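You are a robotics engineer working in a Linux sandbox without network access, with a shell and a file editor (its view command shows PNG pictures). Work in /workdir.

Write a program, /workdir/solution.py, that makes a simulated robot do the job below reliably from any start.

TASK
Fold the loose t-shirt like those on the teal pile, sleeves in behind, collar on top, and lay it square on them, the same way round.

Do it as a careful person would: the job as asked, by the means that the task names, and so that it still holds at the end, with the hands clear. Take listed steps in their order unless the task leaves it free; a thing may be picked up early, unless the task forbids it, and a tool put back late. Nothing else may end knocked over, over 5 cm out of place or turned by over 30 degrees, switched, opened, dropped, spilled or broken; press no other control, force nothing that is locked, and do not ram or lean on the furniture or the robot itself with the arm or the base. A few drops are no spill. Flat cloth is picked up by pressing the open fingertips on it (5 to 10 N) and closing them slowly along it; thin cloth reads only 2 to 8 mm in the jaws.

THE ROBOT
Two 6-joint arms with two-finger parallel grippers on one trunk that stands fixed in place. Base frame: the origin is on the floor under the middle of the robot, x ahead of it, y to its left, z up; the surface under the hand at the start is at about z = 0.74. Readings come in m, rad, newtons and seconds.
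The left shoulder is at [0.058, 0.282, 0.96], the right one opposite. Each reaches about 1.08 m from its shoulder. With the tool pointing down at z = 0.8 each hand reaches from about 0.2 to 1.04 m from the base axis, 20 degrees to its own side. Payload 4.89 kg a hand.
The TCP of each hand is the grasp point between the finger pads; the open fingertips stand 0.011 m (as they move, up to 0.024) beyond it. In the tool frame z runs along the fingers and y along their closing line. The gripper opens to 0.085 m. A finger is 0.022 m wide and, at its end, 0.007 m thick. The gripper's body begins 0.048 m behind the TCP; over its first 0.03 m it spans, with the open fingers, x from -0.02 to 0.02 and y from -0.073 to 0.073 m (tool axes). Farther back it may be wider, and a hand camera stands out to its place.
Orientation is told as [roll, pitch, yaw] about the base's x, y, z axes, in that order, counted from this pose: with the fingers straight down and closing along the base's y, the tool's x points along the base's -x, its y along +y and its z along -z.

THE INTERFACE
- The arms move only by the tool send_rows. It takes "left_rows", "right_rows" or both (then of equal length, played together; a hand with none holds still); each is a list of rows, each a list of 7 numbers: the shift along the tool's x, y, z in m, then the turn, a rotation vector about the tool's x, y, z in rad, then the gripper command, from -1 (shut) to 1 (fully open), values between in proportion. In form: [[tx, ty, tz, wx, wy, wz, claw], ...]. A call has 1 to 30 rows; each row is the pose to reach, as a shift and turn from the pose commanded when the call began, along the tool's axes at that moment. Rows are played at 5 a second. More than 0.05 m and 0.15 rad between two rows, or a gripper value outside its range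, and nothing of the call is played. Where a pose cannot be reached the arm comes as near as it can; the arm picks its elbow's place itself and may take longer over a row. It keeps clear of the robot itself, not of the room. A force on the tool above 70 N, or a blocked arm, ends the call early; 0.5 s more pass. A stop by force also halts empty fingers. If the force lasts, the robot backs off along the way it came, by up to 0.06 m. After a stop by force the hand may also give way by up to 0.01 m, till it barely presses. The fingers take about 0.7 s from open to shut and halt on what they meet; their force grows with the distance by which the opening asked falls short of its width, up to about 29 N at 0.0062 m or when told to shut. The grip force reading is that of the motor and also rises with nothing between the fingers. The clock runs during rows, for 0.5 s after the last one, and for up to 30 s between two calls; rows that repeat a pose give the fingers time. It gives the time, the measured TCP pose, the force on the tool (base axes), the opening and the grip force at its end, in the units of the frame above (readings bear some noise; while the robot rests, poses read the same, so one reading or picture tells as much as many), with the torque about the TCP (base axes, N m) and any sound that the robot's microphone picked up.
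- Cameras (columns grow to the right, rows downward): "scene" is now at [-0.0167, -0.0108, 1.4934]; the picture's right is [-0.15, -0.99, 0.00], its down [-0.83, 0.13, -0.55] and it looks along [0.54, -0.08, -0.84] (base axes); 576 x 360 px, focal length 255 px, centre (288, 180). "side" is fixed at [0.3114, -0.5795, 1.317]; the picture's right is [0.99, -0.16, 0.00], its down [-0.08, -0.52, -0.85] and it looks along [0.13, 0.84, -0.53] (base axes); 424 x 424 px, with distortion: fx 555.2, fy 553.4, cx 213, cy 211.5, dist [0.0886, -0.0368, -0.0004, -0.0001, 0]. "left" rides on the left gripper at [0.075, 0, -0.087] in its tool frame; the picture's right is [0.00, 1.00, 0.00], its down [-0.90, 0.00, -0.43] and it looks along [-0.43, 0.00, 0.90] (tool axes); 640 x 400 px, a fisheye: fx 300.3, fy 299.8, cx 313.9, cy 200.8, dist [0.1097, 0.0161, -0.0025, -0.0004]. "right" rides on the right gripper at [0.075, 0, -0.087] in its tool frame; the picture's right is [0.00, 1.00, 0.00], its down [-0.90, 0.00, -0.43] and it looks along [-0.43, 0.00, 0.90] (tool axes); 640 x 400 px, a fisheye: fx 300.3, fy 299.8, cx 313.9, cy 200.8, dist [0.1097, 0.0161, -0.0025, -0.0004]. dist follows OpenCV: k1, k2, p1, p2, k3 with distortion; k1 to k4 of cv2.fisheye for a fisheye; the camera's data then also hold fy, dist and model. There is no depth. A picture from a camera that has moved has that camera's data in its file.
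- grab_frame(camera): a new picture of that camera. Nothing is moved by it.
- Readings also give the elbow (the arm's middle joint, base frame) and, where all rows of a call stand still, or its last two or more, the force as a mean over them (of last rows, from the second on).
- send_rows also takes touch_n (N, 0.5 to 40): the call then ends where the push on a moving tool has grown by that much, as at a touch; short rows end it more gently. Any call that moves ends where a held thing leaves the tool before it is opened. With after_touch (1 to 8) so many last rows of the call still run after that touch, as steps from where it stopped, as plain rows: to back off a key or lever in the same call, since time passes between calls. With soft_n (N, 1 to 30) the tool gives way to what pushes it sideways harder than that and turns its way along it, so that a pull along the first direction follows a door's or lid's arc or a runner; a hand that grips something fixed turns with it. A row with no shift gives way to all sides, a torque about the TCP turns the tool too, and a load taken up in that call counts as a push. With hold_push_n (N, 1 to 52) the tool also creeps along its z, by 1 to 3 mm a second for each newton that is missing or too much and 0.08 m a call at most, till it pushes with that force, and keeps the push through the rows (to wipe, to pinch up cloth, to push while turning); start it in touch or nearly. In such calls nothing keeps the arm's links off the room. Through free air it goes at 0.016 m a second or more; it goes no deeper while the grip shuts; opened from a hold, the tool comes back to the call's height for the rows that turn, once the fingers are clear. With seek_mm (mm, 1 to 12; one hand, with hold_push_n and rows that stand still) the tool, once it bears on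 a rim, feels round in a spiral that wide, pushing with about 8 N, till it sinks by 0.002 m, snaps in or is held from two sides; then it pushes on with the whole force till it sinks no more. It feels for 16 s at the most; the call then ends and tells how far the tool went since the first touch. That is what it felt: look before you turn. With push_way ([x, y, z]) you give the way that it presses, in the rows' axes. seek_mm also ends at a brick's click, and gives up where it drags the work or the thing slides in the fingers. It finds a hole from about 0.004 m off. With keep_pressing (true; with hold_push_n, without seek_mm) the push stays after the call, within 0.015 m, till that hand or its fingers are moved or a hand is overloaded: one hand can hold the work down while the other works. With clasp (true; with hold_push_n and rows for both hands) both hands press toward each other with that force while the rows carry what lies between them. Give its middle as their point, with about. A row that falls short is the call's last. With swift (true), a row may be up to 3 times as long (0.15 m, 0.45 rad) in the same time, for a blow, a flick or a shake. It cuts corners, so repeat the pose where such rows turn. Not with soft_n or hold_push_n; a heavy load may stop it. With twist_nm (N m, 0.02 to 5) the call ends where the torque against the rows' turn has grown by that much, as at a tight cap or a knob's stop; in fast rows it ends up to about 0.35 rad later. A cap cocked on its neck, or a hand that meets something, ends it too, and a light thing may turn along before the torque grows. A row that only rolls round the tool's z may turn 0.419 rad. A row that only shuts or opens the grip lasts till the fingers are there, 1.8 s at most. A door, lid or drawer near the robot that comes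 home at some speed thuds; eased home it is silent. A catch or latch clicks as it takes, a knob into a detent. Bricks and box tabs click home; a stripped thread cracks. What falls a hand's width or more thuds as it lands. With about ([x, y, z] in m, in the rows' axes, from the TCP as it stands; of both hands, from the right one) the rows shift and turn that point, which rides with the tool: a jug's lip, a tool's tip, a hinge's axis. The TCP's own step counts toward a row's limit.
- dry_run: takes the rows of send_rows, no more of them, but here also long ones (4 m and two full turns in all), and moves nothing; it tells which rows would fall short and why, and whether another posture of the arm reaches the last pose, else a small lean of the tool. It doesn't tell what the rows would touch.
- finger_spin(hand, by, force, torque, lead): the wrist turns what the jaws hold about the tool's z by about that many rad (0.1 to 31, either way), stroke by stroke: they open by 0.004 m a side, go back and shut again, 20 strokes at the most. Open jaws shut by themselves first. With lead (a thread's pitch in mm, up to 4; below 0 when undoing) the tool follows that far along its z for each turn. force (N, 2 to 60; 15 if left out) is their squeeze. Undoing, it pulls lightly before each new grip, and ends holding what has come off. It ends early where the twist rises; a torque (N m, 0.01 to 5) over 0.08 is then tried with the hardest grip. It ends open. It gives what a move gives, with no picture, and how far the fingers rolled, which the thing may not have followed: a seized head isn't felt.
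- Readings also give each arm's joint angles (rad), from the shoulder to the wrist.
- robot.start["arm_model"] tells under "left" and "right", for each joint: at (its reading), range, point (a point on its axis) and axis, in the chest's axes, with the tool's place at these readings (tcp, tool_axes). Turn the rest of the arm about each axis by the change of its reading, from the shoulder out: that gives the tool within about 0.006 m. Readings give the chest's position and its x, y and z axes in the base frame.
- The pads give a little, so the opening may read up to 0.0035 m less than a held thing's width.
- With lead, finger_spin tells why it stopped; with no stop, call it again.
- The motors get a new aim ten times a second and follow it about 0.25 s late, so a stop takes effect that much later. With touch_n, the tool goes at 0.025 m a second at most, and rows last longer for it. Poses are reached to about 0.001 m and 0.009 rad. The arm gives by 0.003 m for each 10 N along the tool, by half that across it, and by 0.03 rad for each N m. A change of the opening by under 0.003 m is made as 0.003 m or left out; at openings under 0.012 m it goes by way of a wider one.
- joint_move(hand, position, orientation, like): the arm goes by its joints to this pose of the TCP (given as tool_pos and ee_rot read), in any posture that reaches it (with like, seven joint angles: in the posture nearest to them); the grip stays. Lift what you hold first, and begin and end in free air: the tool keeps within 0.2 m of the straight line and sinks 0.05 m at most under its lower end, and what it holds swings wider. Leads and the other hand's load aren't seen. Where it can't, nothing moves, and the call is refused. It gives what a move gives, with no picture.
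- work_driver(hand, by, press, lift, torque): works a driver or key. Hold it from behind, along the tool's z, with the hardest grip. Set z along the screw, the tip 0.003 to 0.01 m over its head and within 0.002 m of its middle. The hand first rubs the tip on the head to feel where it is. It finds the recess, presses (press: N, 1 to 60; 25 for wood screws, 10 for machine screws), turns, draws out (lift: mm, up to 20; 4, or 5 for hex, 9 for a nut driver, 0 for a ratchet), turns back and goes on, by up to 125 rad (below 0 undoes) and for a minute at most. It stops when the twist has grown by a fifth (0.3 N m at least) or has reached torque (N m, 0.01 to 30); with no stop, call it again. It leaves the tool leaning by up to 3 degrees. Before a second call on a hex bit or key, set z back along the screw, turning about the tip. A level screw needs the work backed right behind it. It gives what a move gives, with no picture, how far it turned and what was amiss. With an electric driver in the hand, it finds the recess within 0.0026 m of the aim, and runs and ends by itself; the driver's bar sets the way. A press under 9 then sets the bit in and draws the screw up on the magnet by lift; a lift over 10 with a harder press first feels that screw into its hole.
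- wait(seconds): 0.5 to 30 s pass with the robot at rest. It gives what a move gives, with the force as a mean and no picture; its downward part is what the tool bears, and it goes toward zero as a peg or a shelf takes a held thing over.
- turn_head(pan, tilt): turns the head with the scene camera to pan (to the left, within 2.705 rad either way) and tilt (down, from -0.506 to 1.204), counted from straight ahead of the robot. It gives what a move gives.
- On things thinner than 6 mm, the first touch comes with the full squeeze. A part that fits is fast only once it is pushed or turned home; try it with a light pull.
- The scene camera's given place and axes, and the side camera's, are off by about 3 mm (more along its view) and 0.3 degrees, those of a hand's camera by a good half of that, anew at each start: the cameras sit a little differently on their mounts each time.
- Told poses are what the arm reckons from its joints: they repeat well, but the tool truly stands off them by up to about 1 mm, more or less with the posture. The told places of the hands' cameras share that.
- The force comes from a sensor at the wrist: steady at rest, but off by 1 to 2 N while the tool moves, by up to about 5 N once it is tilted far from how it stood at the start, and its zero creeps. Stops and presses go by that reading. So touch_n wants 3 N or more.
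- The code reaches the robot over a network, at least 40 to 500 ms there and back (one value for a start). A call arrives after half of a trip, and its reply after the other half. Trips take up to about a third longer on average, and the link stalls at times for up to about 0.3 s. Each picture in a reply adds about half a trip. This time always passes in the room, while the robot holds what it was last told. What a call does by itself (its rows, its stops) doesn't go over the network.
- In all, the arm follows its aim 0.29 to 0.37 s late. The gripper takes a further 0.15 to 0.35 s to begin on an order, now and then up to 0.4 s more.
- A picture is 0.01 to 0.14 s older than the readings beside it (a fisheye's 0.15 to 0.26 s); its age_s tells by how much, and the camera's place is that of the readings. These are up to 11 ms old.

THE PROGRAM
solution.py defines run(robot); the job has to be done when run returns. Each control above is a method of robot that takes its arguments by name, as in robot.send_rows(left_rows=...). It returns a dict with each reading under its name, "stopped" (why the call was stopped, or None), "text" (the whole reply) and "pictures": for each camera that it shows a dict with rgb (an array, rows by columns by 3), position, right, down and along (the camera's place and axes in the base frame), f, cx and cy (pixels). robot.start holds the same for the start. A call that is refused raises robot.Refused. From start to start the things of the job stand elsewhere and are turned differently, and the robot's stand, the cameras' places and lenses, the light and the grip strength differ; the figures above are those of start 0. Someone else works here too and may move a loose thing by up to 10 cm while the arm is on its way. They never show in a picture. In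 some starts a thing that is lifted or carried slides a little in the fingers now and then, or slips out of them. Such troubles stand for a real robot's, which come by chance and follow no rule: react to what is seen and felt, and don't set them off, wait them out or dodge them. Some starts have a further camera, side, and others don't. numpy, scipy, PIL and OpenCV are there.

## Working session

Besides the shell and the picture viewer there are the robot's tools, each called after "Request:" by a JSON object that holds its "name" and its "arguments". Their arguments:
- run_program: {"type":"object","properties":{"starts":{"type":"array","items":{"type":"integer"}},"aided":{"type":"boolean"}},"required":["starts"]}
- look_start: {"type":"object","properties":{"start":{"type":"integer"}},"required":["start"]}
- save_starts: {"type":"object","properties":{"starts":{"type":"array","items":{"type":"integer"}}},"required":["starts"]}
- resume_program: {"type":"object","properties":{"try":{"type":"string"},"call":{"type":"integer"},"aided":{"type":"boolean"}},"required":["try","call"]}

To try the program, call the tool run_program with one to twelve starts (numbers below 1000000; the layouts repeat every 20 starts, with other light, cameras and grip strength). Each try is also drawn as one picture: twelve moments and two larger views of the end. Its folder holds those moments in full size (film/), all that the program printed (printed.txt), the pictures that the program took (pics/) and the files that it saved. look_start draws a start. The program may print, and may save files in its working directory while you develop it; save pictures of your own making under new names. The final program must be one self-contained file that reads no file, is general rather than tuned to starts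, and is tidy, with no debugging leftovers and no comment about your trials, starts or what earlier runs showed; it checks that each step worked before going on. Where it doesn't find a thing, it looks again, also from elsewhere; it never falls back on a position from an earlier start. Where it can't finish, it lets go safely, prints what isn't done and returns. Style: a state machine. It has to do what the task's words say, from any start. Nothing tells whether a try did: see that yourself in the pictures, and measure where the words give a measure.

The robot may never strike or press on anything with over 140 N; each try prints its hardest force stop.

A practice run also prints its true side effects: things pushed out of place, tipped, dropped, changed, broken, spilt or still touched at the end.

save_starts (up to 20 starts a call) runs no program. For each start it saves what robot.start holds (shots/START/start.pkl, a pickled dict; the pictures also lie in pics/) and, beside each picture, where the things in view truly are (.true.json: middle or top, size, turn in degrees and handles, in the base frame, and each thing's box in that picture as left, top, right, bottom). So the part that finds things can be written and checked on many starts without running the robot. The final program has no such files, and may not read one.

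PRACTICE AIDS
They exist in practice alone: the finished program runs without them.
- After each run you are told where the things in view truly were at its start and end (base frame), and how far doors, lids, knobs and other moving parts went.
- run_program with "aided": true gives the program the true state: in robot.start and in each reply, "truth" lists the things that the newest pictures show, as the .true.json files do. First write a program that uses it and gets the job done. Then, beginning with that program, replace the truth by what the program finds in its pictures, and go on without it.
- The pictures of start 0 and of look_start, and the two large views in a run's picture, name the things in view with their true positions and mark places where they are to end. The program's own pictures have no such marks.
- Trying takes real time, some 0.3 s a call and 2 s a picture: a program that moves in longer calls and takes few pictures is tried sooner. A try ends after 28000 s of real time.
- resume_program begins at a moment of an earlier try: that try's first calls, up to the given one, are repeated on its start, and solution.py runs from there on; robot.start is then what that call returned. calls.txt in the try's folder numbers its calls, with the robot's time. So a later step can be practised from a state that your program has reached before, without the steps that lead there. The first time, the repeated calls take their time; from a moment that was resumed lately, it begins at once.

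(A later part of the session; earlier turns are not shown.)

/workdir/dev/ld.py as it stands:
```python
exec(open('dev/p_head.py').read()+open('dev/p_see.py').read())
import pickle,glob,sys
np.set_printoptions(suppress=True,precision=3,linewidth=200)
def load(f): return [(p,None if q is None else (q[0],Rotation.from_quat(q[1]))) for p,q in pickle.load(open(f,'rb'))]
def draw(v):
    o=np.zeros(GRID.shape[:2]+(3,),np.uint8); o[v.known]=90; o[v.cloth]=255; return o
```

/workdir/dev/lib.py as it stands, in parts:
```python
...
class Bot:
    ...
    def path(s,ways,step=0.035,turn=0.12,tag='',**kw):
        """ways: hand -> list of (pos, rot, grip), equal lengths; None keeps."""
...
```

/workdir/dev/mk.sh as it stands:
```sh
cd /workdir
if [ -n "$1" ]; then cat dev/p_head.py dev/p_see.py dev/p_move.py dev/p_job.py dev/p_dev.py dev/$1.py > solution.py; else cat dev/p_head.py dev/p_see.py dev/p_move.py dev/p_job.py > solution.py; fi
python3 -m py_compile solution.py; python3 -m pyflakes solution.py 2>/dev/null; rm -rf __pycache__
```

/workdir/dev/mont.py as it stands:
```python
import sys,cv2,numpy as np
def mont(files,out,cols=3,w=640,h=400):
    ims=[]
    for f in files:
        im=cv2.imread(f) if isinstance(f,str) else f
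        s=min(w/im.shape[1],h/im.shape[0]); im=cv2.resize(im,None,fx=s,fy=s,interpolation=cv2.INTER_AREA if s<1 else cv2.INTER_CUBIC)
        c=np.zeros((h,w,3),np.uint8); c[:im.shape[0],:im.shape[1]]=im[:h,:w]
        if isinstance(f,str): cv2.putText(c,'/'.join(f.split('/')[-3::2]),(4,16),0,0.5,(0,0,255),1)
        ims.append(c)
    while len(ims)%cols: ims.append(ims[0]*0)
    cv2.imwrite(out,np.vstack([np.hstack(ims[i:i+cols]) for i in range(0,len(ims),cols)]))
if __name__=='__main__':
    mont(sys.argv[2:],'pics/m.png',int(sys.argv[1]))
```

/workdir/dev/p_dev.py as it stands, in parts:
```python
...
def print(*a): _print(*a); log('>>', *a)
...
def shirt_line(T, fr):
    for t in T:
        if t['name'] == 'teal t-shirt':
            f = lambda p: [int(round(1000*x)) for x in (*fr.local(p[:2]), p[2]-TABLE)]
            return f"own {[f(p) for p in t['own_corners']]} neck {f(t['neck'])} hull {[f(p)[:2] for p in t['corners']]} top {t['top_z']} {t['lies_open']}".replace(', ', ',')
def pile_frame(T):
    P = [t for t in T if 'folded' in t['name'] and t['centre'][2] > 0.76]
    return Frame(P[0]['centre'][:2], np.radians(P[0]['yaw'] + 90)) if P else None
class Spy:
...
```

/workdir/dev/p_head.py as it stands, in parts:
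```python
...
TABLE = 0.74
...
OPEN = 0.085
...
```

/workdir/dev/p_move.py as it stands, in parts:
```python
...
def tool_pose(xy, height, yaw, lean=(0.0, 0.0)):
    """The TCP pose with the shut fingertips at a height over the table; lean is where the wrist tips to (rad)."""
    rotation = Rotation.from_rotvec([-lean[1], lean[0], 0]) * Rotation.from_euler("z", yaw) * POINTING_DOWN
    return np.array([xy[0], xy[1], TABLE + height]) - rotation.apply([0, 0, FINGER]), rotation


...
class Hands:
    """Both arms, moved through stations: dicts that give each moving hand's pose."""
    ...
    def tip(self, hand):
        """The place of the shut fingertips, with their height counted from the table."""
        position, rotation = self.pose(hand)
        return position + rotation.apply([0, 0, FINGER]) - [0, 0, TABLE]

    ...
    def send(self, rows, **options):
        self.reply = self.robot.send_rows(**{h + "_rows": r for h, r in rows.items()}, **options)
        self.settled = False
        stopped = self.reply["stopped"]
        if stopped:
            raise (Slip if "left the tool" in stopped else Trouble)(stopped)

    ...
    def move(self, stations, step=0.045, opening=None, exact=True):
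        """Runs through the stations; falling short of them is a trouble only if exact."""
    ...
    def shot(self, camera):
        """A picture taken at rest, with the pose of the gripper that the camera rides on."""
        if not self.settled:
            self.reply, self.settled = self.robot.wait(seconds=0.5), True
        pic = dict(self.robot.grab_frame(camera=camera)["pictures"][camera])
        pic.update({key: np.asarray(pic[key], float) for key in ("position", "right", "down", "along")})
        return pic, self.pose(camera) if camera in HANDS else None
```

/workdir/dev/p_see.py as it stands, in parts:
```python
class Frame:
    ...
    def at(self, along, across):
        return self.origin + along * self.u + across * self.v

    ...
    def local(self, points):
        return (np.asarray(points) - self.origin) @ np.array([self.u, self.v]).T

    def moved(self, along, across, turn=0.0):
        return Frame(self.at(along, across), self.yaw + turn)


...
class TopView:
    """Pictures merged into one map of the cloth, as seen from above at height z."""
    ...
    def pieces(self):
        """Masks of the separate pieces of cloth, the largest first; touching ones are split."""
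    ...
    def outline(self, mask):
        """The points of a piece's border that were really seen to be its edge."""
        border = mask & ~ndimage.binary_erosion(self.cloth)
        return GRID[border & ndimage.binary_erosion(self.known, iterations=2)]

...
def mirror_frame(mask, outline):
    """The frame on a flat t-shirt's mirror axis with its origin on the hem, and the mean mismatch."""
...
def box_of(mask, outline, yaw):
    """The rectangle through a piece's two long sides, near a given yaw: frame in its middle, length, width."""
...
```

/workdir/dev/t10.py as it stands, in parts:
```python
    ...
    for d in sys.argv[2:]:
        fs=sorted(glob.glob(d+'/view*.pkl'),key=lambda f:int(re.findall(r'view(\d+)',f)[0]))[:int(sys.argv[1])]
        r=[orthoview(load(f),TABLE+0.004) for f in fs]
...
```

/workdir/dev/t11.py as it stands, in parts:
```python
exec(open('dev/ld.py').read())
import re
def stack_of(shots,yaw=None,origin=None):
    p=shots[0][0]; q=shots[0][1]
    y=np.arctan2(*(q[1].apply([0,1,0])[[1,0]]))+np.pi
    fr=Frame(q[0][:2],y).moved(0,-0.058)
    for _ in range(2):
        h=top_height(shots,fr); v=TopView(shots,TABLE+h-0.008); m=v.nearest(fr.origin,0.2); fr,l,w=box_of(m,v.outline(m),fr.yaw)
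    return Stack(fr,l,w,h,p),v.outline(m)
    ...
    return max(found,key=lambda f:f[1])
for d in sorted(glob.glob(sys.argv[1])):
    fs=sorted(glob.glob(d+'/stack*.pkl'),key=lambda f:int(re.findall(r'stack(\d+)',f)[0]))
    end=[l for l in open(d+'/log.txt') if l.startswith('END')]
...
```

Request:
{"name": "run_program", "arguments": {"starts": [80,81,82,83,85,86,89,90,93,94,97,98], "aided": true}}

```text
start 80: the program ran to its end; ended at 123 s after 76 calls; force stops 0; side effects: none; picture: runs/014_start80/film.png
truly, at the start (base frame, m): teal t-shirt middle [0.539, -0.014, 0.742], its own corners (two of the hem, then the upper outer ends) [[0.309, 0.154, 0.742], [0.306, -0.179, 0.742], [0.652, -0.267, 0.743], [0.656, 0.237, 0.743]], the middle of its top edge [0.742, -0.015, 0.742], 100% lying open; folded teal t-shirt middle [0.374, -0.401, 0.771], turned -61.0 degrees; folded teal t-shirt middle [0.376, -0.393, 0.75], turned -63.0 degrees
truly, at the end (base frame, m): teal t-shirt middle [0.355, -0.409, 0.796], its own corners (two of the hem, then the upper outer ends) [[0.412, -0.347, 0.791], [0.446, -0.397, 0.792], [0.364, -0.343, 0.804], [0.415, -0.407, 0.799]], the middle of its top edge [0.454, -0.352, 0.783], 27% lying open; folded teal t-shirt middle [0.373, -0.401, 0.771], turned -61.0 degrees; folded teal t-shirt middle [0.375, -0.393, 0.75], turned -63.0 degrees
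truly, parts that move: brown mailer left inner wall turns from 90 (shut) to 0 (open) degrees: 0 at the start, 0 to 0 on the way, 0 at the end; brown mailer left wall top turns from 90 (shut) to 0 (open) degrees: 0 at the start, 0 to 0 on the way, 0 at the end; brown mailer left outer wall turns from 90 (shut) to 0 (open) degrees: -0 at the start, -0 to -0 on the way, -0 at the end; brown mailer left front ear turns from 90 (shut) to 0 (open) degrees: -0 at the start, -0 to -0 on the way, -0 at the end
Done: the shirt lies folded on its pile.

start 81: the program ran to its end; ended at 119 s after 76 calls; force stops 0; side effects: none; picture: runs/014_start81/film.png
truly, at the start (base frame, m): teal t-shirt middle [0.506, 0.06, 0.742], its own corners (two of the hem, then the upper outer ends) [[0.255, 0.195, 0.742], [0.298, -0.135, 0.742], [0.653, -0.175, 0.743], [0.587, 0.325, 0.743]], the middle of its top edge [0.707, 0.086, 0.742], 100% lying open; folded teal t-shirt middle [0.366, -0.332, 0.771], turned -118.0 degrees; folded teal t-shirt middle [0.374, -0.329, 0.75], turned -120.0 degrees
truly, at the end (base frame, m): teal t-shirt middle [0.352, -0.322, 0.796], its own corners (two of the hem, then the upper outer ends) [[0.461, -0.324, 0.786], [0.416, -0.411, 0.792], [0.4, -0.306, 0.8], [0.388, -0.337, 0.791]], the middle of its top edge [0.447, -0.377, 0.783], 28% lying open; folded teal t-shirt middle [0.365, -0.332, 0.771], turned -118.0 degrees; folded teal t-shirt middle [0.374, -0.329, 0.75], turned -120.0 degrees
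Done: the shirt lies folded on its pile.

start 82: the program ran to its end; ended at 132 s after 76 calls; force stops 0; side effects: none; picture: runs/014_start82/film.png
truly, at the start (base frame, m): teal t-shirt middle [0.512, 0.069, 0.742], its own corners (two of the hem, then the upper outer ends) [[0.251, 0.184, 0.742], [0.321, -0.142, 0.742], [0.676, -0.153, 0.743], [0.571, 0.34, 0.743]], the middle of its top edge [0.71, 0.112, 0.742], 100% lying open; folded teal t-shirt middle [0.492, -0.442, 0.771], turned -99.0 degrees; folded teal t-shirt middle [0.498, -0.437, 0.75], turned -102.0 degrees
truly, at the end (base frame, m): teal t-shirt middle [0.478, -0.441, 0.795], its own corners (two of the hem, then the upper outer ends) [[0.548, -0.419, 0.792], [0.555, -0.522, 0.792], [0.54, -0.413, 0.805], [0.536, -0.465, 0.792]], the middle of its top edge [0.589, -0.471, 0.783], 30% lying open; folded teal t-shirt middle [0.491, -0.442, 0.771], turned -99.0 degrees; folded teal t-shirt middle [0.498, -0.437, 0.75], turned -102.0 degrees
truly, parts that move: brown mailer left inner wall turns from 90 (shut) to 0 (open) degrees: 0 at the start, 0 to 0 on the way, 0 at the end; brown mailer left wall top turns from 90 (shut) to 0 (open) degrees: 0 at the start, 0 to 0 on the way, 0 at the end; brown mailer left outer wall turns from 90 (shut) to 0 (open) degrees: -0 at the start, -0 to -0 on the way, -0 at the end; brown mailer left back ear turns from 90 (shut) to 0 (open) degrees: 0 at the start, 0 to 0 on the way, 0 at the end; brown mailer left lid wing turns from 90 (shut) to 0 (open) degrees: 0 at the start, 0 to 0 on the way, 0 at the end
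Done: the shirt lies folded on its pile.

start 83: the program ran to its end; ended at 119 s after 75 calls; force stops 0; side effects: none; picture: runs/014_start83/film.png
truly, at the start (base frame, m): teal t-shirt middle [0.478, 0.013, 0.742], its own corners (two of the hem, then the upper outer ends) [[0.23, 0.154, 0.742], [0.265, -0.177, 0.742], [0.619, -0.226, 0.743], [0.566, 0.276, 0.743]], the middle of its top edge [0.68, 0.034, 0.742], 100% lying open; folded teal t-shirt middle [0.484, -0.442, 0.771], turned -70.0 degrees; folded teal t-shirt middle [0.487, -0.434, 0.75], turned -72.0 degrees
truly, at the end (base frame, m): teal t-shirt middle [0.467, -0.45, 0.795], its own corners (two of the hem, then the upper outer ends) [[0.534, -0.404, 0.788], [0.563, -0.465, 0.785], [0.488, -0.383, 0.8], [0.527, -0.446, 0.789]], the middle of its top edge [0.578, -0.416, 0.783], 27% lying open; folded teal t-shirt middle [0.483, -0.442, 0.771], turned -70.0 degrees; folded teal t-shirt middle [0.487, -0.434, 0.75], turned -73.0 degrees
truly, parts that move: brown mailer left inner wall turns from 90 (shut) to 0 (open) degrees: 0 at the start, 0 to 0 on the way, 0 at the end
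Done: the shirt lies folded on its pile.

start 85: the program ran to its end; ended at 154 s after 74 calls; force stops 0; side effects: none; picture: runs/014_start85/film.png
truly, at the start (base frame, m): teal t-shirt middle [0.497, 0.13, 0.742], its own corners (two of the hem, then the upper outer ends) [[0.283, 0.319, 0.742], [0.25, -0.013, 0.742], [0.585, -0.131, 0.743], [0.636, 0.37, 0.743]], the middle of its top edge [0.699, 0.111, 0.742], 100% lying open; folded teal t-shirt middle [0.459, -0.355, 0.771], turned -56.0 degrees; folded teal t-shirt middle [0.461, -0.347, 0.75], turned -59.0 degrees
truly, at the end (base frame, m): teal t-shirt middle [0.443, -0.361, 0.794], its own corners (two of the hem, then the upper outer ends) [[0.478, -0.273, 0.786], [0.519, -0.345, 0.792], [0.46, -0.298, 0.803], [0.505, -0.349, 0.793]], the middle of its top edge [0.546, -0.305, 0.783], 30% lying open; folded teal t-shirt middle [0.46, -0.347, 0.75], turned -59.0 degrees
Done: the shirt lies folded on its pile.

start 86: the program ran to its end; ended at 138 s after 77 calls; force stops 0; side effects: none; picture: runs/014_start86/film.png
truly, at the start (base frame, m): teal t-shirt middle [0.501, 0.008, 0.742], its own corners (two of the hem, then the upper outer ends) [[0.244, 0.131, 0.742], [0.302, -0.196, 0.742], [0.657, -0.22, 0.742], [0.57, 0.277, 0.743]], the middle of its top edge [0.701, 0.044, 0.742], 100% lying open; folded teal t-shirt middle [0.353, -0.385, 0.771], turned -112.0 degrees; folded teal t-shirt middle [0.36, -0.382, 0.75], turned -115.0 degrees
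truly, at the end (base frame, m): teal t-shirt middle [0.34, -0.376, 0.793], its own corners (two of the hem, then the upper outer ends) [[0.418, -0.381, 0.8], [0.405, -0.468, 0.786], [0.393, -0.357, 0.797], [0.393, -0.421, 0.788]], the middle of its top edge [0.443, -0.423, 0.783], 29% lying open; folded teal t-shirt middle [0.352, -0.385, 0.771], turned -112.0 degrees; folded teal t-shirt middle [0.36, -0.382, 0.75], turned -115.0 degrees
truly, parts that move: brown mailer left inner wall turns from 90 (shut) to 0 (open) degrees: 0 at the start, 0 to 0 on the way, 0 at the end; brown mailer left wall top turns from 90 (shut) to 0 (open) degrees: 0 at the start, 0 to 0 on the way, 0 at the end
Done: the shirt lies folded on its pile.

start 89: the program ran to its end; ended at 139 s after 77 calls; force stops 0; side effects: none; picture: runs/014_start89/film.png
truly, at the start (base frame, m): teal t-shirt middle [0.511, -0.014, 0.742], its own corners (two of the hem, then the upper outer ends) [[0.264, 0.128, 0.742], [0.298, -0.203, 0.742], [0.651, -0.254, 0.743], [0.6, 0.248, 0.743]], the middle of its top edge [0.713, 0.006, 0.742], 100% lying open; folded teal t-shirt middle [0.51, -0.387, 0.771], turned -112.0 degrees; folded teal t-shirt middle [0.518, -0.383, 0.75], turned -115.0 degrees
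truly, at the end (base frame, m): teal t-shirt middle [0.495, -0.379, 0.795], its own corners (two of the hem, then the upper outer ends) [[0.59, -0.382, 0.786], [0.536, -0.437, 0.801], [0.563, -0.356, 0.8], [0.525, -0.419, 0.797]], the middle of its top edge [0.6, -0.42, 0.783], 29% lying open; folded teal t-shirt middle [0.51, -0.387, 0.771], turned -112.0 degrees; folded teal t-shirt middle [0.518, -0.383, 0.75], turned -115.0 degrees
truly, parts that move: brown mailer left inner wall turns from 90 (shut) to 0 (open) degrees: 0 at the start, 0 to 0 on the way, 0 at the end
Done: the shirt lies folded on its pile.

start 90: the program ran to its end; ended at 154 s after 77 calls; force stops 0; side effects: none; picture: runs/014_start90/film.png
truly, at the start (base frame, m): teal t-shirt middle [0.512, 0.068, 0.742], its own corners (two of the hem, then the upper outer ends) [[0.244, 0.163, 0.742], [0.338, -0.157, 0.742], [0.688, -0.142, 0.741], [0.552, 0.343, 0.742]], the middle of its top edge [0.706, 0.124, 0.742], 100% lying open; folded teal t-shirt middle [0.392, -0.406, 0.771], turned -54.0 degrees; folded teal t-shirt middle [0.393, -0.398, 0.75], turned -57.0 degrees
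truly, at the end (base frame, m): teal t-shirt middle [0.374, -0.419, 0.794], its own corners (two of the hem, then the upper outer ends) [[0.422, -0.339, 0.786], [0.456, -0.414, 0.785], [0.399, -0.358, 0.8], [0.448, -0.415, 0.792]], the middle of its top edge [0.465, -0.346, 0.783], 30% lying open; folded teal t-shirt middle [0.391, -0.407, 0.771], turned -54.0 degrees; folded teal t-shirt middle [0.393, -0.399, 0.75], turned -57.0 degrees
Done: the shirt lies folded on its pile.

start 93: the program ran to its end; ended at 123 s after 74 calls; force stops 0; side effects: none; picture: runs/014_start93/film.png
truly, at the start (base frame, m): teal t-shirt middle [0.481, 0.11, 0.742], its own corners (two of the hem, then the upper outer ends) [[0.26, 0.29, 0.742], [0.24, -0.043, 0.742], [0.581, -0.149, 0.743], [0.611, 0.355, 0.743]], the middle of its top edge [0.684, 0.098, 0.742], 100% lying open; folded teal t-shirt middle [0.522, -0.348, 0.771], turned -72.0 degrees; folded teal t-shirt middle [0.525, -0.341, 0.75], turned -75.0 degrees
truly, at the end (base frame, m): teal t-shirt middle [0.508, -0.354, 0.795], its own corners (two of the hem, then the upper outer ends) [[0.566, -0.288, 0.791], [0.594, -0.363, 0.789], [0.56, -0.319, 0.793], [0.554, -0.328, 0.786]], the middle of its top edge [0.616, -0.318, 0.783], 29% lying open; folded teal t-shirt middle [0.52, -0.349, 0.771], turned -72.0 degrees; folded teal t-shirt middle [0.525, -0.341, 0.75], turned -75.0 degrees
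truly, parts that move: brown mailer left front ear turns from 90 (shut) to 0 (open) degrees: -0 at the start, -0 to -0 on the way, -0 at the end
Done: the shirt lies folded on its pile.

start 94: the program ran to its end; ended at 127 s after 76 calls; force stops 0; side effects: none; picture: runs/014_start94/film.png
truly, at the start (base frame, m): teal t-shirt middle [0.524, 0.085, 0.742], its own corners (two of the hem, then the upper outer ends) [[0.274, 0.222, 0.742], [0.315, -0.109, 0.742], [0.669, -0.152, 0.743], [0.607, 0.349, 0.743]], the middle of its top edge [0.725, 0.109, 0.742], 100% lying open; folded teal t-shirt middle [0.409, -0.44, 0.771], turned -110.0 degrees; folded teal t-shirt middle [0.417, -0.436, 0.75], turned -113.0 degrees
truly, at the end (base frame, m): teal t-shirt middle [0.4, -0.433, 0.795], its own corners (two of the hem, then the upper outer ends) [[0.493, -0.428, 0.788], [0.459, -0.506, 0.785], [0.47, -0.406, 0.803], [0.436, -0.463, 0.795]], the middle of its top edge [0.508, -0.474, 0.783], 29% lying open; folded teal t-shirt middle [0.407, -0.439, 0.771], turned -111.0 degrees; folded teal t-shirt middle [0.416, -0.436, 0.75], turned -113.0 degrees; bead tin middle [0.36, -0.705, 0.749], turned -82.0 degrees
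truly, parts that move: brown mailer left inner wall turns from 90 (shut) to 0 (open) degrees: 0 at the start, 0 to 0 on the way, 0 at the end; brown mailer left wall top turns from 90 (shut) to 0 (open) degrees: 0 at the start, 0 to 0 on the way, 0 at the end; brown mailer left outer wall turns from 90 (shut) to 0 (open) degrees: -0 at the start, -0 to -0 on the way, -0 at the end; brown mailer left front ear turns from 90 (shut) to 0 (open) degrees: -0 at the start, -0 to -0 on the way, -0 at the end; brown mailer left back ear turns from 90 (shut) to 0 (open) degrees: 0 at the start, 0 to 0 on the way, 0 at the end
Done: the shirt lies folded on its pile.

start 97: the program ran to its end; ended at 137 s after 80 calls; force stops 0; side effects: none; picture: runs/014_start97/film.png
truly, at the start (base frame, m): teal t-shirt middle [0.526, 0.066, 0.742], its own corners (two of the hem, then the upper outer ends) [[0.291, 0.228, 0.742], [0.298, -0.105, 0.742], [0.646, -0.184, 0.743], [0.636, 0.321, 0.743]], the middle of its top edge [0.729, 0.07, 0.742], 100% lying open; folded teal t-shirt middle [0.364, -0.437, 0.771], turned -119.0 degrees; folded teal t-shirt middle [0.372, -0.434, 0.75], turned -122.0 degrees
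truly, at the end (base frame, m): teal t-shirt middle [0.35, -0.428, 0.796], its own corners (two of the hem, then the upper outer ends) [[0.471, -0.415, 0.789], [0.415, -0.499, 0.787], [0.418, -0.409, 0.8], [0.396, -0.446, 0.788]], the middle of its top edge [0.445, -0.484, 0.783], 28% lying open; folded teal t-shirt middle [0.363, -0.436, 0.771], turned -119.0 degrees; folded teal t-shirt middle [0.371, -0.434, 0.75], turned -122.0 degrees; bead tin middle [0.36, -0.705, 0.749], turned -82.0 degrees
truly, parts that move: brown mailer left inner wall turns from 90 (shut) to 0 (open) degrees: 0 at the start, 0 to 0 on the way, 0 at the end; brown mailer left wall top turns from 90 (shut) to 0 (open) degrees: 0 at the start, 0 to 0 on the way, 0 at the end; brown mailer left back ear turns from 90 (shut) to 0 (open) degrees: 0 at the start, 0 to 0 on the way, 0 at the end; brown mailer left outer wall turns from 90 (shut) to 0 (open) degrees: -0 at the start, -0 to -0 on the way, -0 at the end; brown mailer left front ear turns from 90 (shut) to 0 (open) degrees: -0 at the start, -0 to -0 on the way, -0 at the end
Done: the shirt lies folded on its pile.

start 98: the program ran to its end; ended at 126 s after 76 calls; force stops 0; side effects: none; picture: runs/014_start98/film.png
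truly, at the start (base frame, m): teal t-shirt middle [0.633, 0.099, 0.742], its own corners (two of the hem, then the upper outer ends) [[0.381, 0.233, 0.742], [0.426, -0.097, 0.742], [0.781, -0.136, 0.743], [0.713, 0.364, 0.743]], the middle of its top edge [0.834, 0.126, 0.742], 100% lying open; folded teal t-shirt middle [0.543, -0.336, 0.771], turned -93.0 degrees; folded teal t-shirt middle [0.549, -0.331, 0.75], turned -96.0 degrees
truly, at the end (base frame, m): teal t-shirt middle [0.525, -0.334, 0.793], its own corners (two of the hem, then the upper outer ends) [[0.616, -0.302, 0.791], [0.609, -0.383, 0.79], [0.574, -0.289, 0.795], [0.578, -0.37, 0.79]], the middle of its top edge [0.641, -0.341, 0.783], 29% lying open; folded teal t-shirt middle [0.543, -0.336, 0.771], turned -93.0 degrees; folded teal t-shirt middle [0.549, -0.331, 0.75], turned -96.0 degrees
truly, parts that move: brown mailer left inner wall turns from 90 (shut) to 0 (open) degrees: 0 at the start, 0 to 0 on the way, 0 at the end
Done: the shirt lies folded on its pile.
```

```bash
cd /workdir; for d in runs/014_*; do echo "$d $(grep -E 'END' $d/log.txt | sed 's/.*neck/neck/') $(grep -c Trouble $d/log.txt) $(grep pinch $d/log.txt | awk '{print $4}' | tr '\n' ' ')"; done; python3 - <<'EOF'
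import sys,glob; sys.path.insert(0,'dev')
from mont import mont
mont(sorted(glob.glob('runs/014_*/end.png')),'pics/m.png',4,400,400)
EOF
```

```text
runs/014_start80 neck [209,4,43] hull [[-6,84],[2,-89],[208,-87],[205,91]] top 0.817 0.27 0 4.57 4.96 8.55 
runs/014_start81 neck [208,-1,43] hull [[5,-86],[208,-89],[198,98],[3,88]] top 0.819 0.28 0 4.37 3.54 7.77 
runs/014_start82 neck [216,-13,43] hull [[8,-90],[209,-102],[204,105],[2,91]] top 0.817 0.3 0 4.41 4.61 7.81 
runs/014_start83 neck [213,-8,43] hull [[2,86],[4,-75],[205,-97],[213,81]] top 0.816 0.27 0 4.13 4.31 8.38 
runs/014_start85 neck [215,-7,43] hull [[0,92],[0,-91],[205,-98],[198,108]] top 0.814 0.3 0 3.99 4.51 7.58 
runs/014_start86 neck [213,-1,43] hull [[5,-87],[208,-87],[199,106],[-4,83]] top 0.813 0.29 0 3.87 3.88 7.77 
runs/014_start89 neck [210,3,43] hull [[0,-85],[205,-95],[199,102],[1,88]] top 0.819 0.29 0 4.13 4.62 8.61 
runs/014_start90 neck [210,6,43] hull [[-3,84],[-10,-85],[192,-103],[201,104]] top 0.817 0.3 0 4.34 4.52 8.15 
runs/014_start93 neck [215,0,43] hull [[-1,84],[4,-87],[208,-100],[207,96]] top 0.819 0.29 0 4.19 4.59 7.97 
runs/014_start94 neck [221,4,43] hull [[12,-87],[215,-95],[206,110],[3,86]] top 0.816 0.29 0 4.41 4.65 7.19 
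runs/014_start97 neck [209,-2,43] hull [[4,-83],[209,-90],[202,93],[2,81]] top 0.815 0.28 0 4.4 3.49 4.5 7.32 
runs/014_start98 neck [213,0,43] hull [[-3,-91],[208,-90],[201,100],[6,88]] top 0.814 0.29 0 4.2 4.07 7.63 
```

View /workdir/pics/m.png

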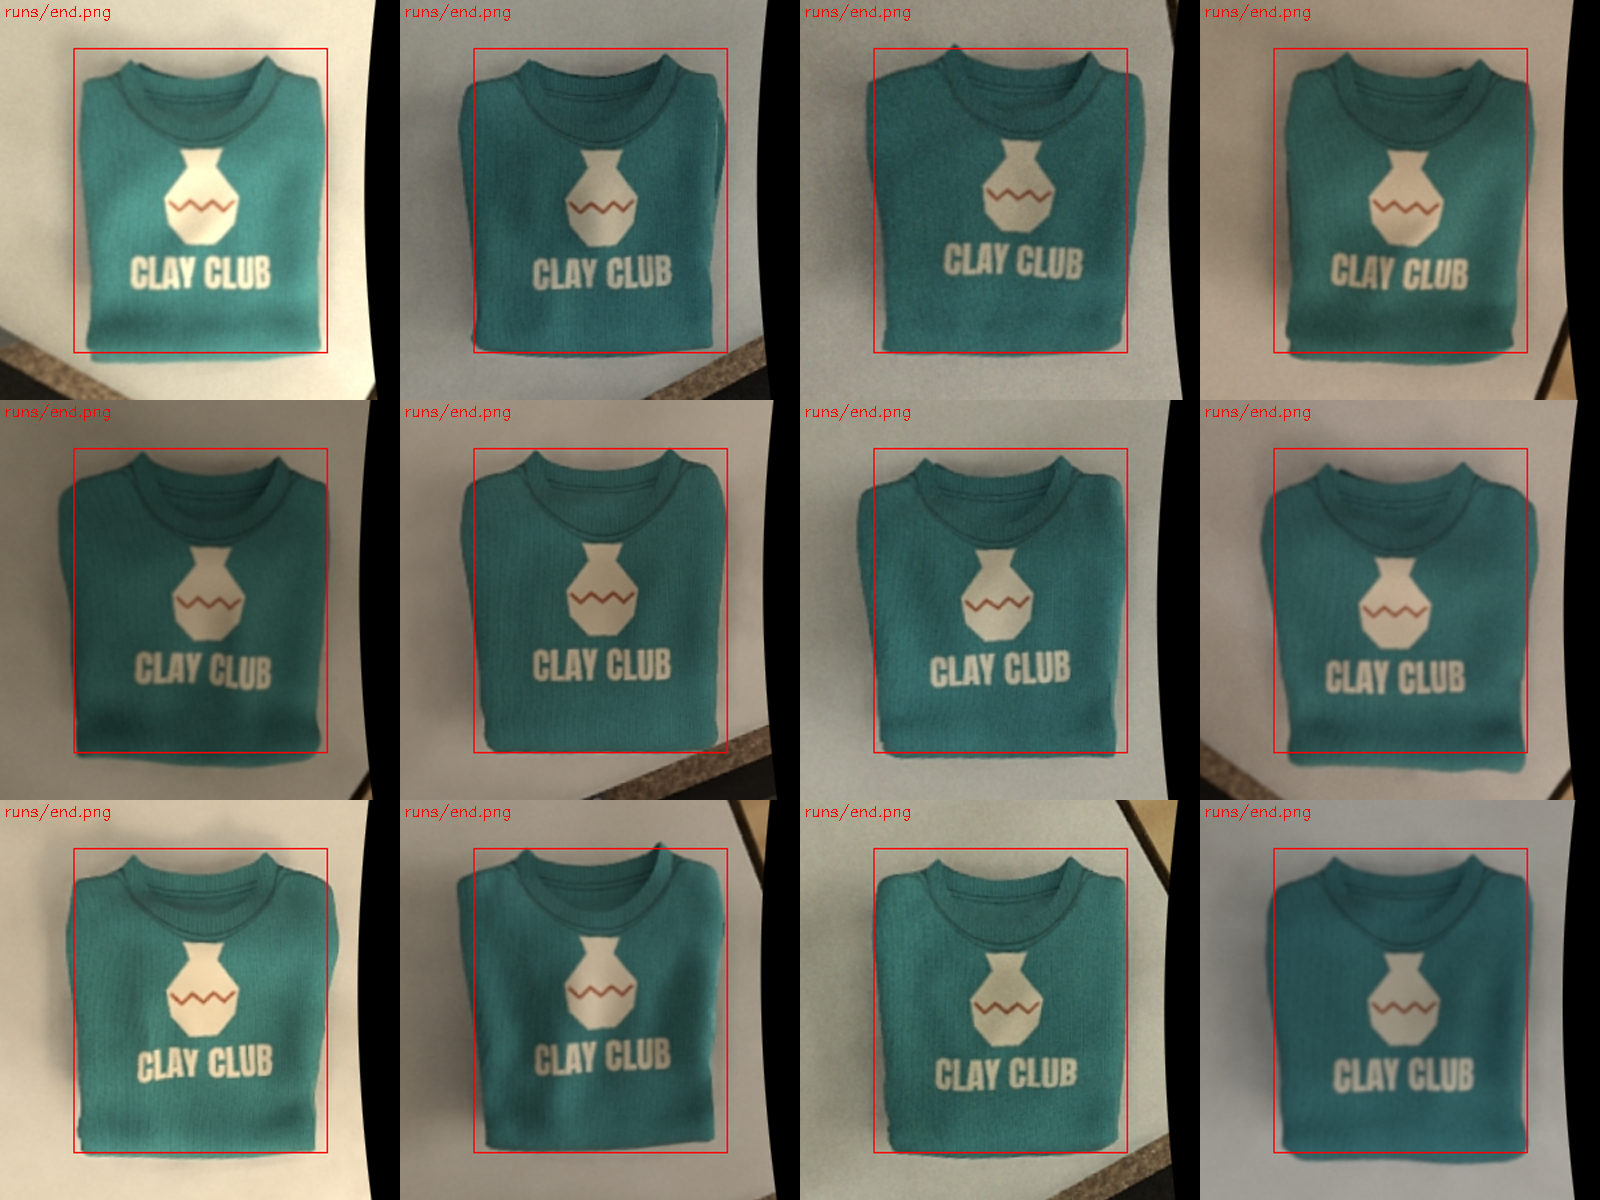

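View /workdir/runs/014_start97/film.png

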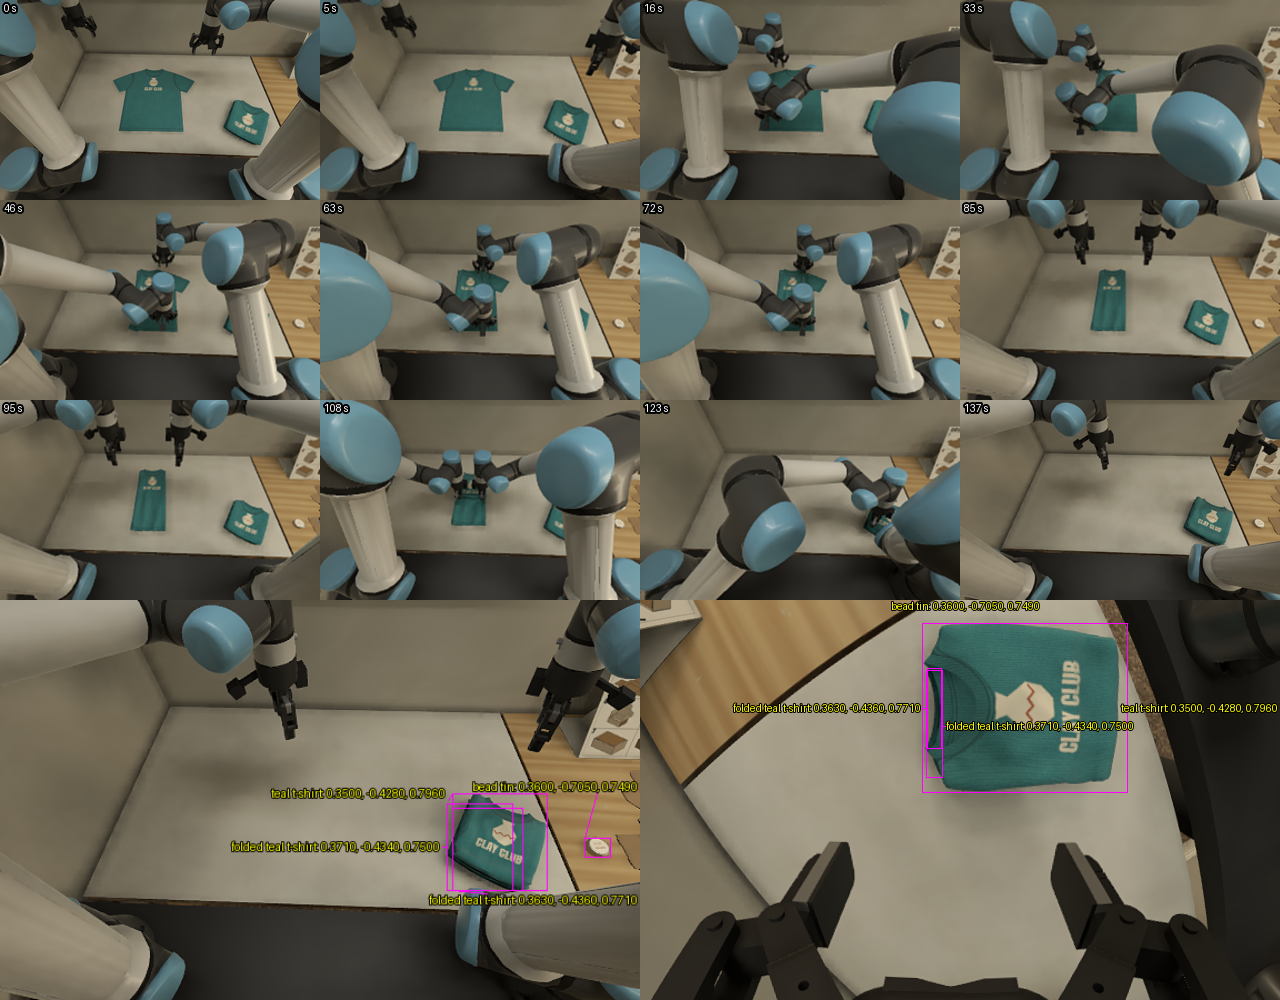

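```bash
cd /workdir; cat > dev/t12.py <<'EOF'
exec(open('dev/ld.py').read())
import re
exec(open('dev/t11.py').read().split('for d in sorted')[0].split('import re\n')[1])
R=[];P=[]
def edges(L,st): return np.array([[1000*L[np.abs(L[:,0]-a)<0.004,1].max(initial=0),1000*L[np.abs(L[:,0]-a)<0.004,1].min(initial=0)] for a in st])
for d in sorted(glob.glob(sys.argv[1])):
    key=lambda f:int(re.findall(r'(\d+).pkl',f)[0])
    vs=sorted(glob.glob(d+'/view*.pkl'),key=key); fs=sorted(glob.glob(d+'/stack*.pkl'),key=key)
    v=TopView(load(vs[0]),TABLE+0.004); m=v.pieces()[0]; fr,_=mirror_frame(m,v.outline(m))
    v=TopView(load(vs[-1]),TABLE+0.008); m=v.pieces()[0]; f,l,w=box_of(m,v.outline(m),fr.yaw); L=f.local(v.outline(m))+[l/2,0]
    e=edges(L,[0.02,0.1,0.2,0.25,0.3,0.35,0.39]); R.append(e[:,0]-e[:,1])
    a,o=stack_of(load(fs[1])); b,o2=stack_of(load(fs[-1])); st=[-0.1,-0.07,-0.03,0.01,0.05,0.08]
    e0=edges(a.frame.local(o),st); e=edges(a.frame.local(o2),st); P.append(e)
    print(d[5:],np.round(R[-1]),round(l*1000),'| packet',np.round(e[:,0]-e[:,1]))
print(np.mean(R,0).round(),np.std(R,0).round()); print(np.mean(P,0).T.round(),np.std(P,0).T.round()); print('pile',e0.T.round())
EOF
python3 dev/t12.py 'runs/014_*'; grep -h '^inspect' runs/014_*/log.txt | grep '(1, -1)' | sed 's/.*own/own/'
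```

```text
014_start80 [168. 172. 174. 172. 168. 170. 170.] 445 | packet [172. 168. 171. 178. 181. 176.]
014_start81 [178. 178. 177. 175. 173. 175. 175.] 445 | packet [178. 175. 180. 190. 199. 187.]
014_start82 [182. 181. 183. 180. 179. 182. 181.] 439 | packet [178. 182. 189. 203. 209. 207.]
014_start83 [174. 171. 171. 170. 167. 170. 170.] 441 | packet [167. 168. 171. 178. 185. 177.]
014_start85 [189. 179. 183. 181. 177. 179. 177.] 442 | packet [182. 181. 187. 195. 203. 201.]
014_start86 [183. 186. 180. 175. 174. 177. 175.] 440 | packet [176. 179. 185. 194. 202. 194.]
014_start89 [172. 176. 176. 175. 176. 179. 178.] 442 | packet [178. 179. 188. 199. 202. 197.]
014_start90 [179. 179. 179. 179. 178. 179. 177.] 441 | packet [176. 177. 186. 198. 208. 198.]
014_start93 [183. 183. 182. 181. 179. 181. 179.] 443 | packet [178. 176. 184. 195. 205. 197.]
014_start94 [175. 176. 175. 176. 176. 179. 177.] 438 | packet [173. 174. 181. 190. 200. 200.]
014_start97 [186. 184. 180. 180. 176. 176. 174.] 440 | packet [172. 177. 182. 188. 192. 187.]
014_start98 [176. 179. 179. 178. 178. 181. 182.] 439 | packet [183. 182. 188. 199. 201. 194.]
[179. 179. 178. 177. 175. 177. 176.] [6. 4. 4. 3. 4. 4. 4.]
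[[ 88.  88.  91.  96. 100.  97.]
 [-88. -88. -91. -96. -99. -96.]] [[3. 3. 4. 5. 6. 7.]
 [3. 2. 3. 4. 4. 4.]]
pile [[ 81.  89.  89.  90.  91.  90.]
 [-85. -88. -90. -92. -90. -90.]]
own [[17,41,2],[5,-22,2],[345,56,6],[351,-71,1]] neck [436,4,2] hull [[9,87],[8,-84],[429,-86],[430,88]] top 0.765 0.51
own [[3,36,2],[5,-25,1],[346,32,5],[339,-47,1]] neck [432,-6,2] hull [[7,87],[5,-91],[431,-83],[419,88]] top 0.764 0.52
own [[11,28,1],[4,-29,1],[342,56,5],[349,-44,1]] neck [433,1,2] hull [[11,91],[5,-89],[425,-89],[424,90]] top 0.763 0.53
own [[7,26,2],[5,-32,2],[345,59,6],[346,-70,1]] neck [434,3,2] hull [[8,92],[6,-84],[427,-84],[430,82]] top 0.761 0.51
own [[10,52,2],[5,-31,1],[343,44,5],[343,-44,1]] neck [433,1,2] hull [[7,-89],[426,-88],[424,88],[16,99]] top 0.764 0.52
own [[6,25,2],[4,-29,2],[343,27,5],[341,-52,1]] neck [430,-5,2] hull [[9,93],[4,-88],[426,-80],[426,84]] top 0.765 0.52
own [[4,22,2],[7,-16,1],[351,40,5],[338,-47,1]] neck [432,-3,2] hull [[4,83],[4,-86],[429,-92],[425,83]] top 0.763 0.52
own [[6,27,2],[7,-38,2],[349,50,5],[344,-60,1]] neck [434,3,2] hull [[6,93],[5,-86],[430,-73],[424,90]] top 0.765 0.52
own [[6,36,2],[10,-22,1],[346,-4,5],[340,-42,1]] neck [434,-2,2] hull [[9,-93],[432,-89],[422,90],[8,91]] top 0.765 0.53
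own [[4,30,2],[10,-38,2],[350,44,5],[334,-44,1]] neck [431,-1,2] hull [[5,87],[7,-89],[428,-90],[424,85]] top 0.764 0.51
own [[0,42,2],[4,-20,2],[347,66,5],[340,-66,1]] neck [431,0,2] hull [[3,93],[3,-89],[425,-88],[422,86]] top 0.761 0.53
own [[7,27,2],[6,-28,1],[351,51,5],[350,-54,1]] neck [431,1,2] hull [[7,87],[4,-81],[427,-86],[421,95]] top 0.762 0.52
```

```bash
cd /workdir; ls runs/014_start80/film runs/014_start80/pics | tr '\n' ' '; ls runs/014_*/pics/000_side.png; grep -A0 -n . runs/014_start80/calls.txt | tail -14
```

```text
runs/014_start80/film: 00_0s.png 01_5s.png 02_17s.png 03_30s.png 04_43s.png 05_60s.png 06_65s.png 07_78s.png 08_90s.png 09_102s.png 10_116s.png 11_123s.png  runs/014_start80/pics: 000_left.json 000_left.png 000_right.json 000_right.png 000_scene.json 000_scene.png 000_side.json 000_side.png 001_scene.json 001_scene.png 005_right.json 005_right.png 008_right.json 008_right.png 012_left.json 012_left.png 013_right.json 013_right.png 018_left.json 018_left.png 019_right.json 019_right.png 032_left.json 032_left.png 033_right.json 033_right.png 038_left.json 038_left.png 039_right.json 039_right.png 051_left.json 051_left.png 052_right.json 052_right.png 055_right.json 055_right.png 059_right.json 059_right.png 063_left.json 063_left.png 064_right.json 064_right.png 071_left.json 071_left.png 072_right.json 072_right.png 082_right.json 082_right.png 091_right.json 091_right.png 095_right.json 095_right.png runs/014_start80/pics/000_side.png
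runs/014_start81/pics/000_side.png
runs/014_start82/pics/000_side.png
runs/014_start83/pics/000_side.png
runs/014_start85/pics/000_side.png
runs/014_start86/pics/000_side.png
runs/014_start89/pics/000_side.png
runs/014_start90/pics/000_side.png
runs/014_start93/pics/000_side.png
runs/014_start94/pics/000_side.png
runs/014_start97/pics/000_side.png
runs/014_start98/pics/000_side.png
63:63 98.5 s send_rows
64:64 102.0 s send_rows
65:65 103.1 s wait
66:66 103.3 s grab_frame
67:67 108.7 s send_rows
68:68 110.2 s send_rows
69:69 113.0 s send_rows
70:70 115.7 s send_rows
71:71 118.1 s send_rows
72:72 119.3 s wait
73:73 119.4 s grab_frame
74:74 121.5 s send_rows
75:75 122.7 s wait
76:76 122.8 s grab_frame
```

```bash
cd /workdir; cat > dev/x1.py <<'EOF'
def run(robot):
    spy = Spy(robot); H = Hands(spy); H.settled = False
    H.shot('right'); P = pile_frame(spy.T)
    def views(tag):
        H.move([{'left': tool_pose(P.at(0, 0.26), 0.2, P.yaw - np.pi / 2)}], opening=OPEN, exact=False)
        H.move([{'left': tool_pose(P.at(0, 0.17), 0.035, P.yaw + np.pi / 2 - np.pi, 0.9 * P.v)}], opening=OPEN, exact=False)
        pic, _ = H.shot('left'); cv2.imwrite(tag + '_left.png', pic['rgb'][..., ::-1])
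        H.move([{'left': tool_pose(P.at(0, 0.26), 0.2, P.yaw - np.pi / 2)}], opening=OPEN, exact=False)
        pic, _ = H.shot('side'); cv2.imwrite(tag + '_side.png', pic['rgb'][..., ::-1])
        print(tag, shirt_line(spy.T, P.moved(-0.1145, 0)))
    views('a')
    for across in (-0.05, 0, 0.05):
        st = lambda h: {'right': tool_pose(P.at(-0.092, across), h, P.yaw + np.pi / 2)}
        H.move([st(0.13), st(0.08)], opening=0.02, exact=False)
        H.send({'right': [[0, 0, 0, 0, 0, 0, 2 * 0.02 / OPEN - 1]] * 15}, hold_push_n=10); print(H.tip('right'))
        H.move([st(0.13)], exact=False)
    H.move([{'right': tool_pose(P.at(0.05, 0), 0.28, P.yaw + np.pi / 2)}], exact=False)
    views('b')
EOF
sh dev/mk.sh x1
```

```text
(no output)
```

Request:
{"name": "resume_program", "arguments": {"try": "014_start80", "call": 76, "aided": true}}

```text
start 80: the program ran to its end; ended at 161 s after 26 calls; force stops 0; side effects: none; picture: runs/015_start80/film.png
truly, at the start (base frame, m): teal t-shirt middle [0.539, -0.014, 0.742], its own corners (two of the hem, then the upper outer ends) [[0.309, 0.154, 0.742], [0.306, -0.179, 0.742], [0.652, -0.267, 0.743], [0.656, 0.237, 0.743]], the middle of its top edge [0.742, -0.015, 0.742], 100% lying open; folded teal t-shirt middle [0.374, -0.401, 0.771], turned -61.0 degrees; folded teal t-shirt middle [0.376, -0.393, 0.75], turned -63.0 degrees
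truly, at the end (base frame, m): teal t-shirt middle [0.355, -0.41, 0.796], its own corners (two of the hem, then the upper outer ends) [[0.412, -0.347, 0.791], [0.447, -0.397, 0.792], [0.364, -0.343, 0.804], [0.415, -0.407, 0.799]], the middle of its top edge [0.455, -0.352, 0.783], 28% lying open; folded teal t-shirt middle [0.374, -0.401, 0.771], turned -61.0 degrees; folded teal t-shirt middle [0.376, -0.393, 0.75], turned -63.0 degrees; bead tin middle [0.36, -0.705, 0.749], turned -82.0 degrees
truly, parts that move: brown mailer left inner wall turns from 90 (shut) to 0 (open) degrees: 0 at the start, 0 to 0 on the way, 0 at the end; brown mailer left wall top turns from 90 (shut) to 0 (open) degrees: 0 at the start, 0 to 0 on the way, 0 at the end; brown mailer left outer wall turns from 90 (shut) to 0 (open) degrees: -0 at the start, -0 to -0 on the way, -0 at the end; brown mailer left front ear turns from 90 (shut) to 0 (open) degrees: -0 at the start, -0 to -0 on the way, -0 at the end; brown mailer left back ear turns from 90 (shut) to 0 (open) degrees: 0 at the start, 0 to 0 on the way, 0 at the end
a own [[175,28,51],[180,-32,52],[135,55,64],[148,-26,59]] neck [209,4,43] hull [[-6,84],[2,-89],[208,-87],[205,91]] top 0.817 0.27
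[ 0.317 -0.489  0.049]
[ 0.292 -0.445  0.077]
[ 0.268 -0.402  0.097]
b own [[175,28,51],[181,-32,52],[135,55,64],[148,-26,59]] neck [210,3,43] hull [[-6,83],[1,-91],[208,-87],[205,91]] top 0.817 0.28
```

```bash
cd /workdir; python3 dev/mont.py 2 runs/015_start80/{a_left,a_side,b_left,b_side}.png
```

```text
(no output)
```

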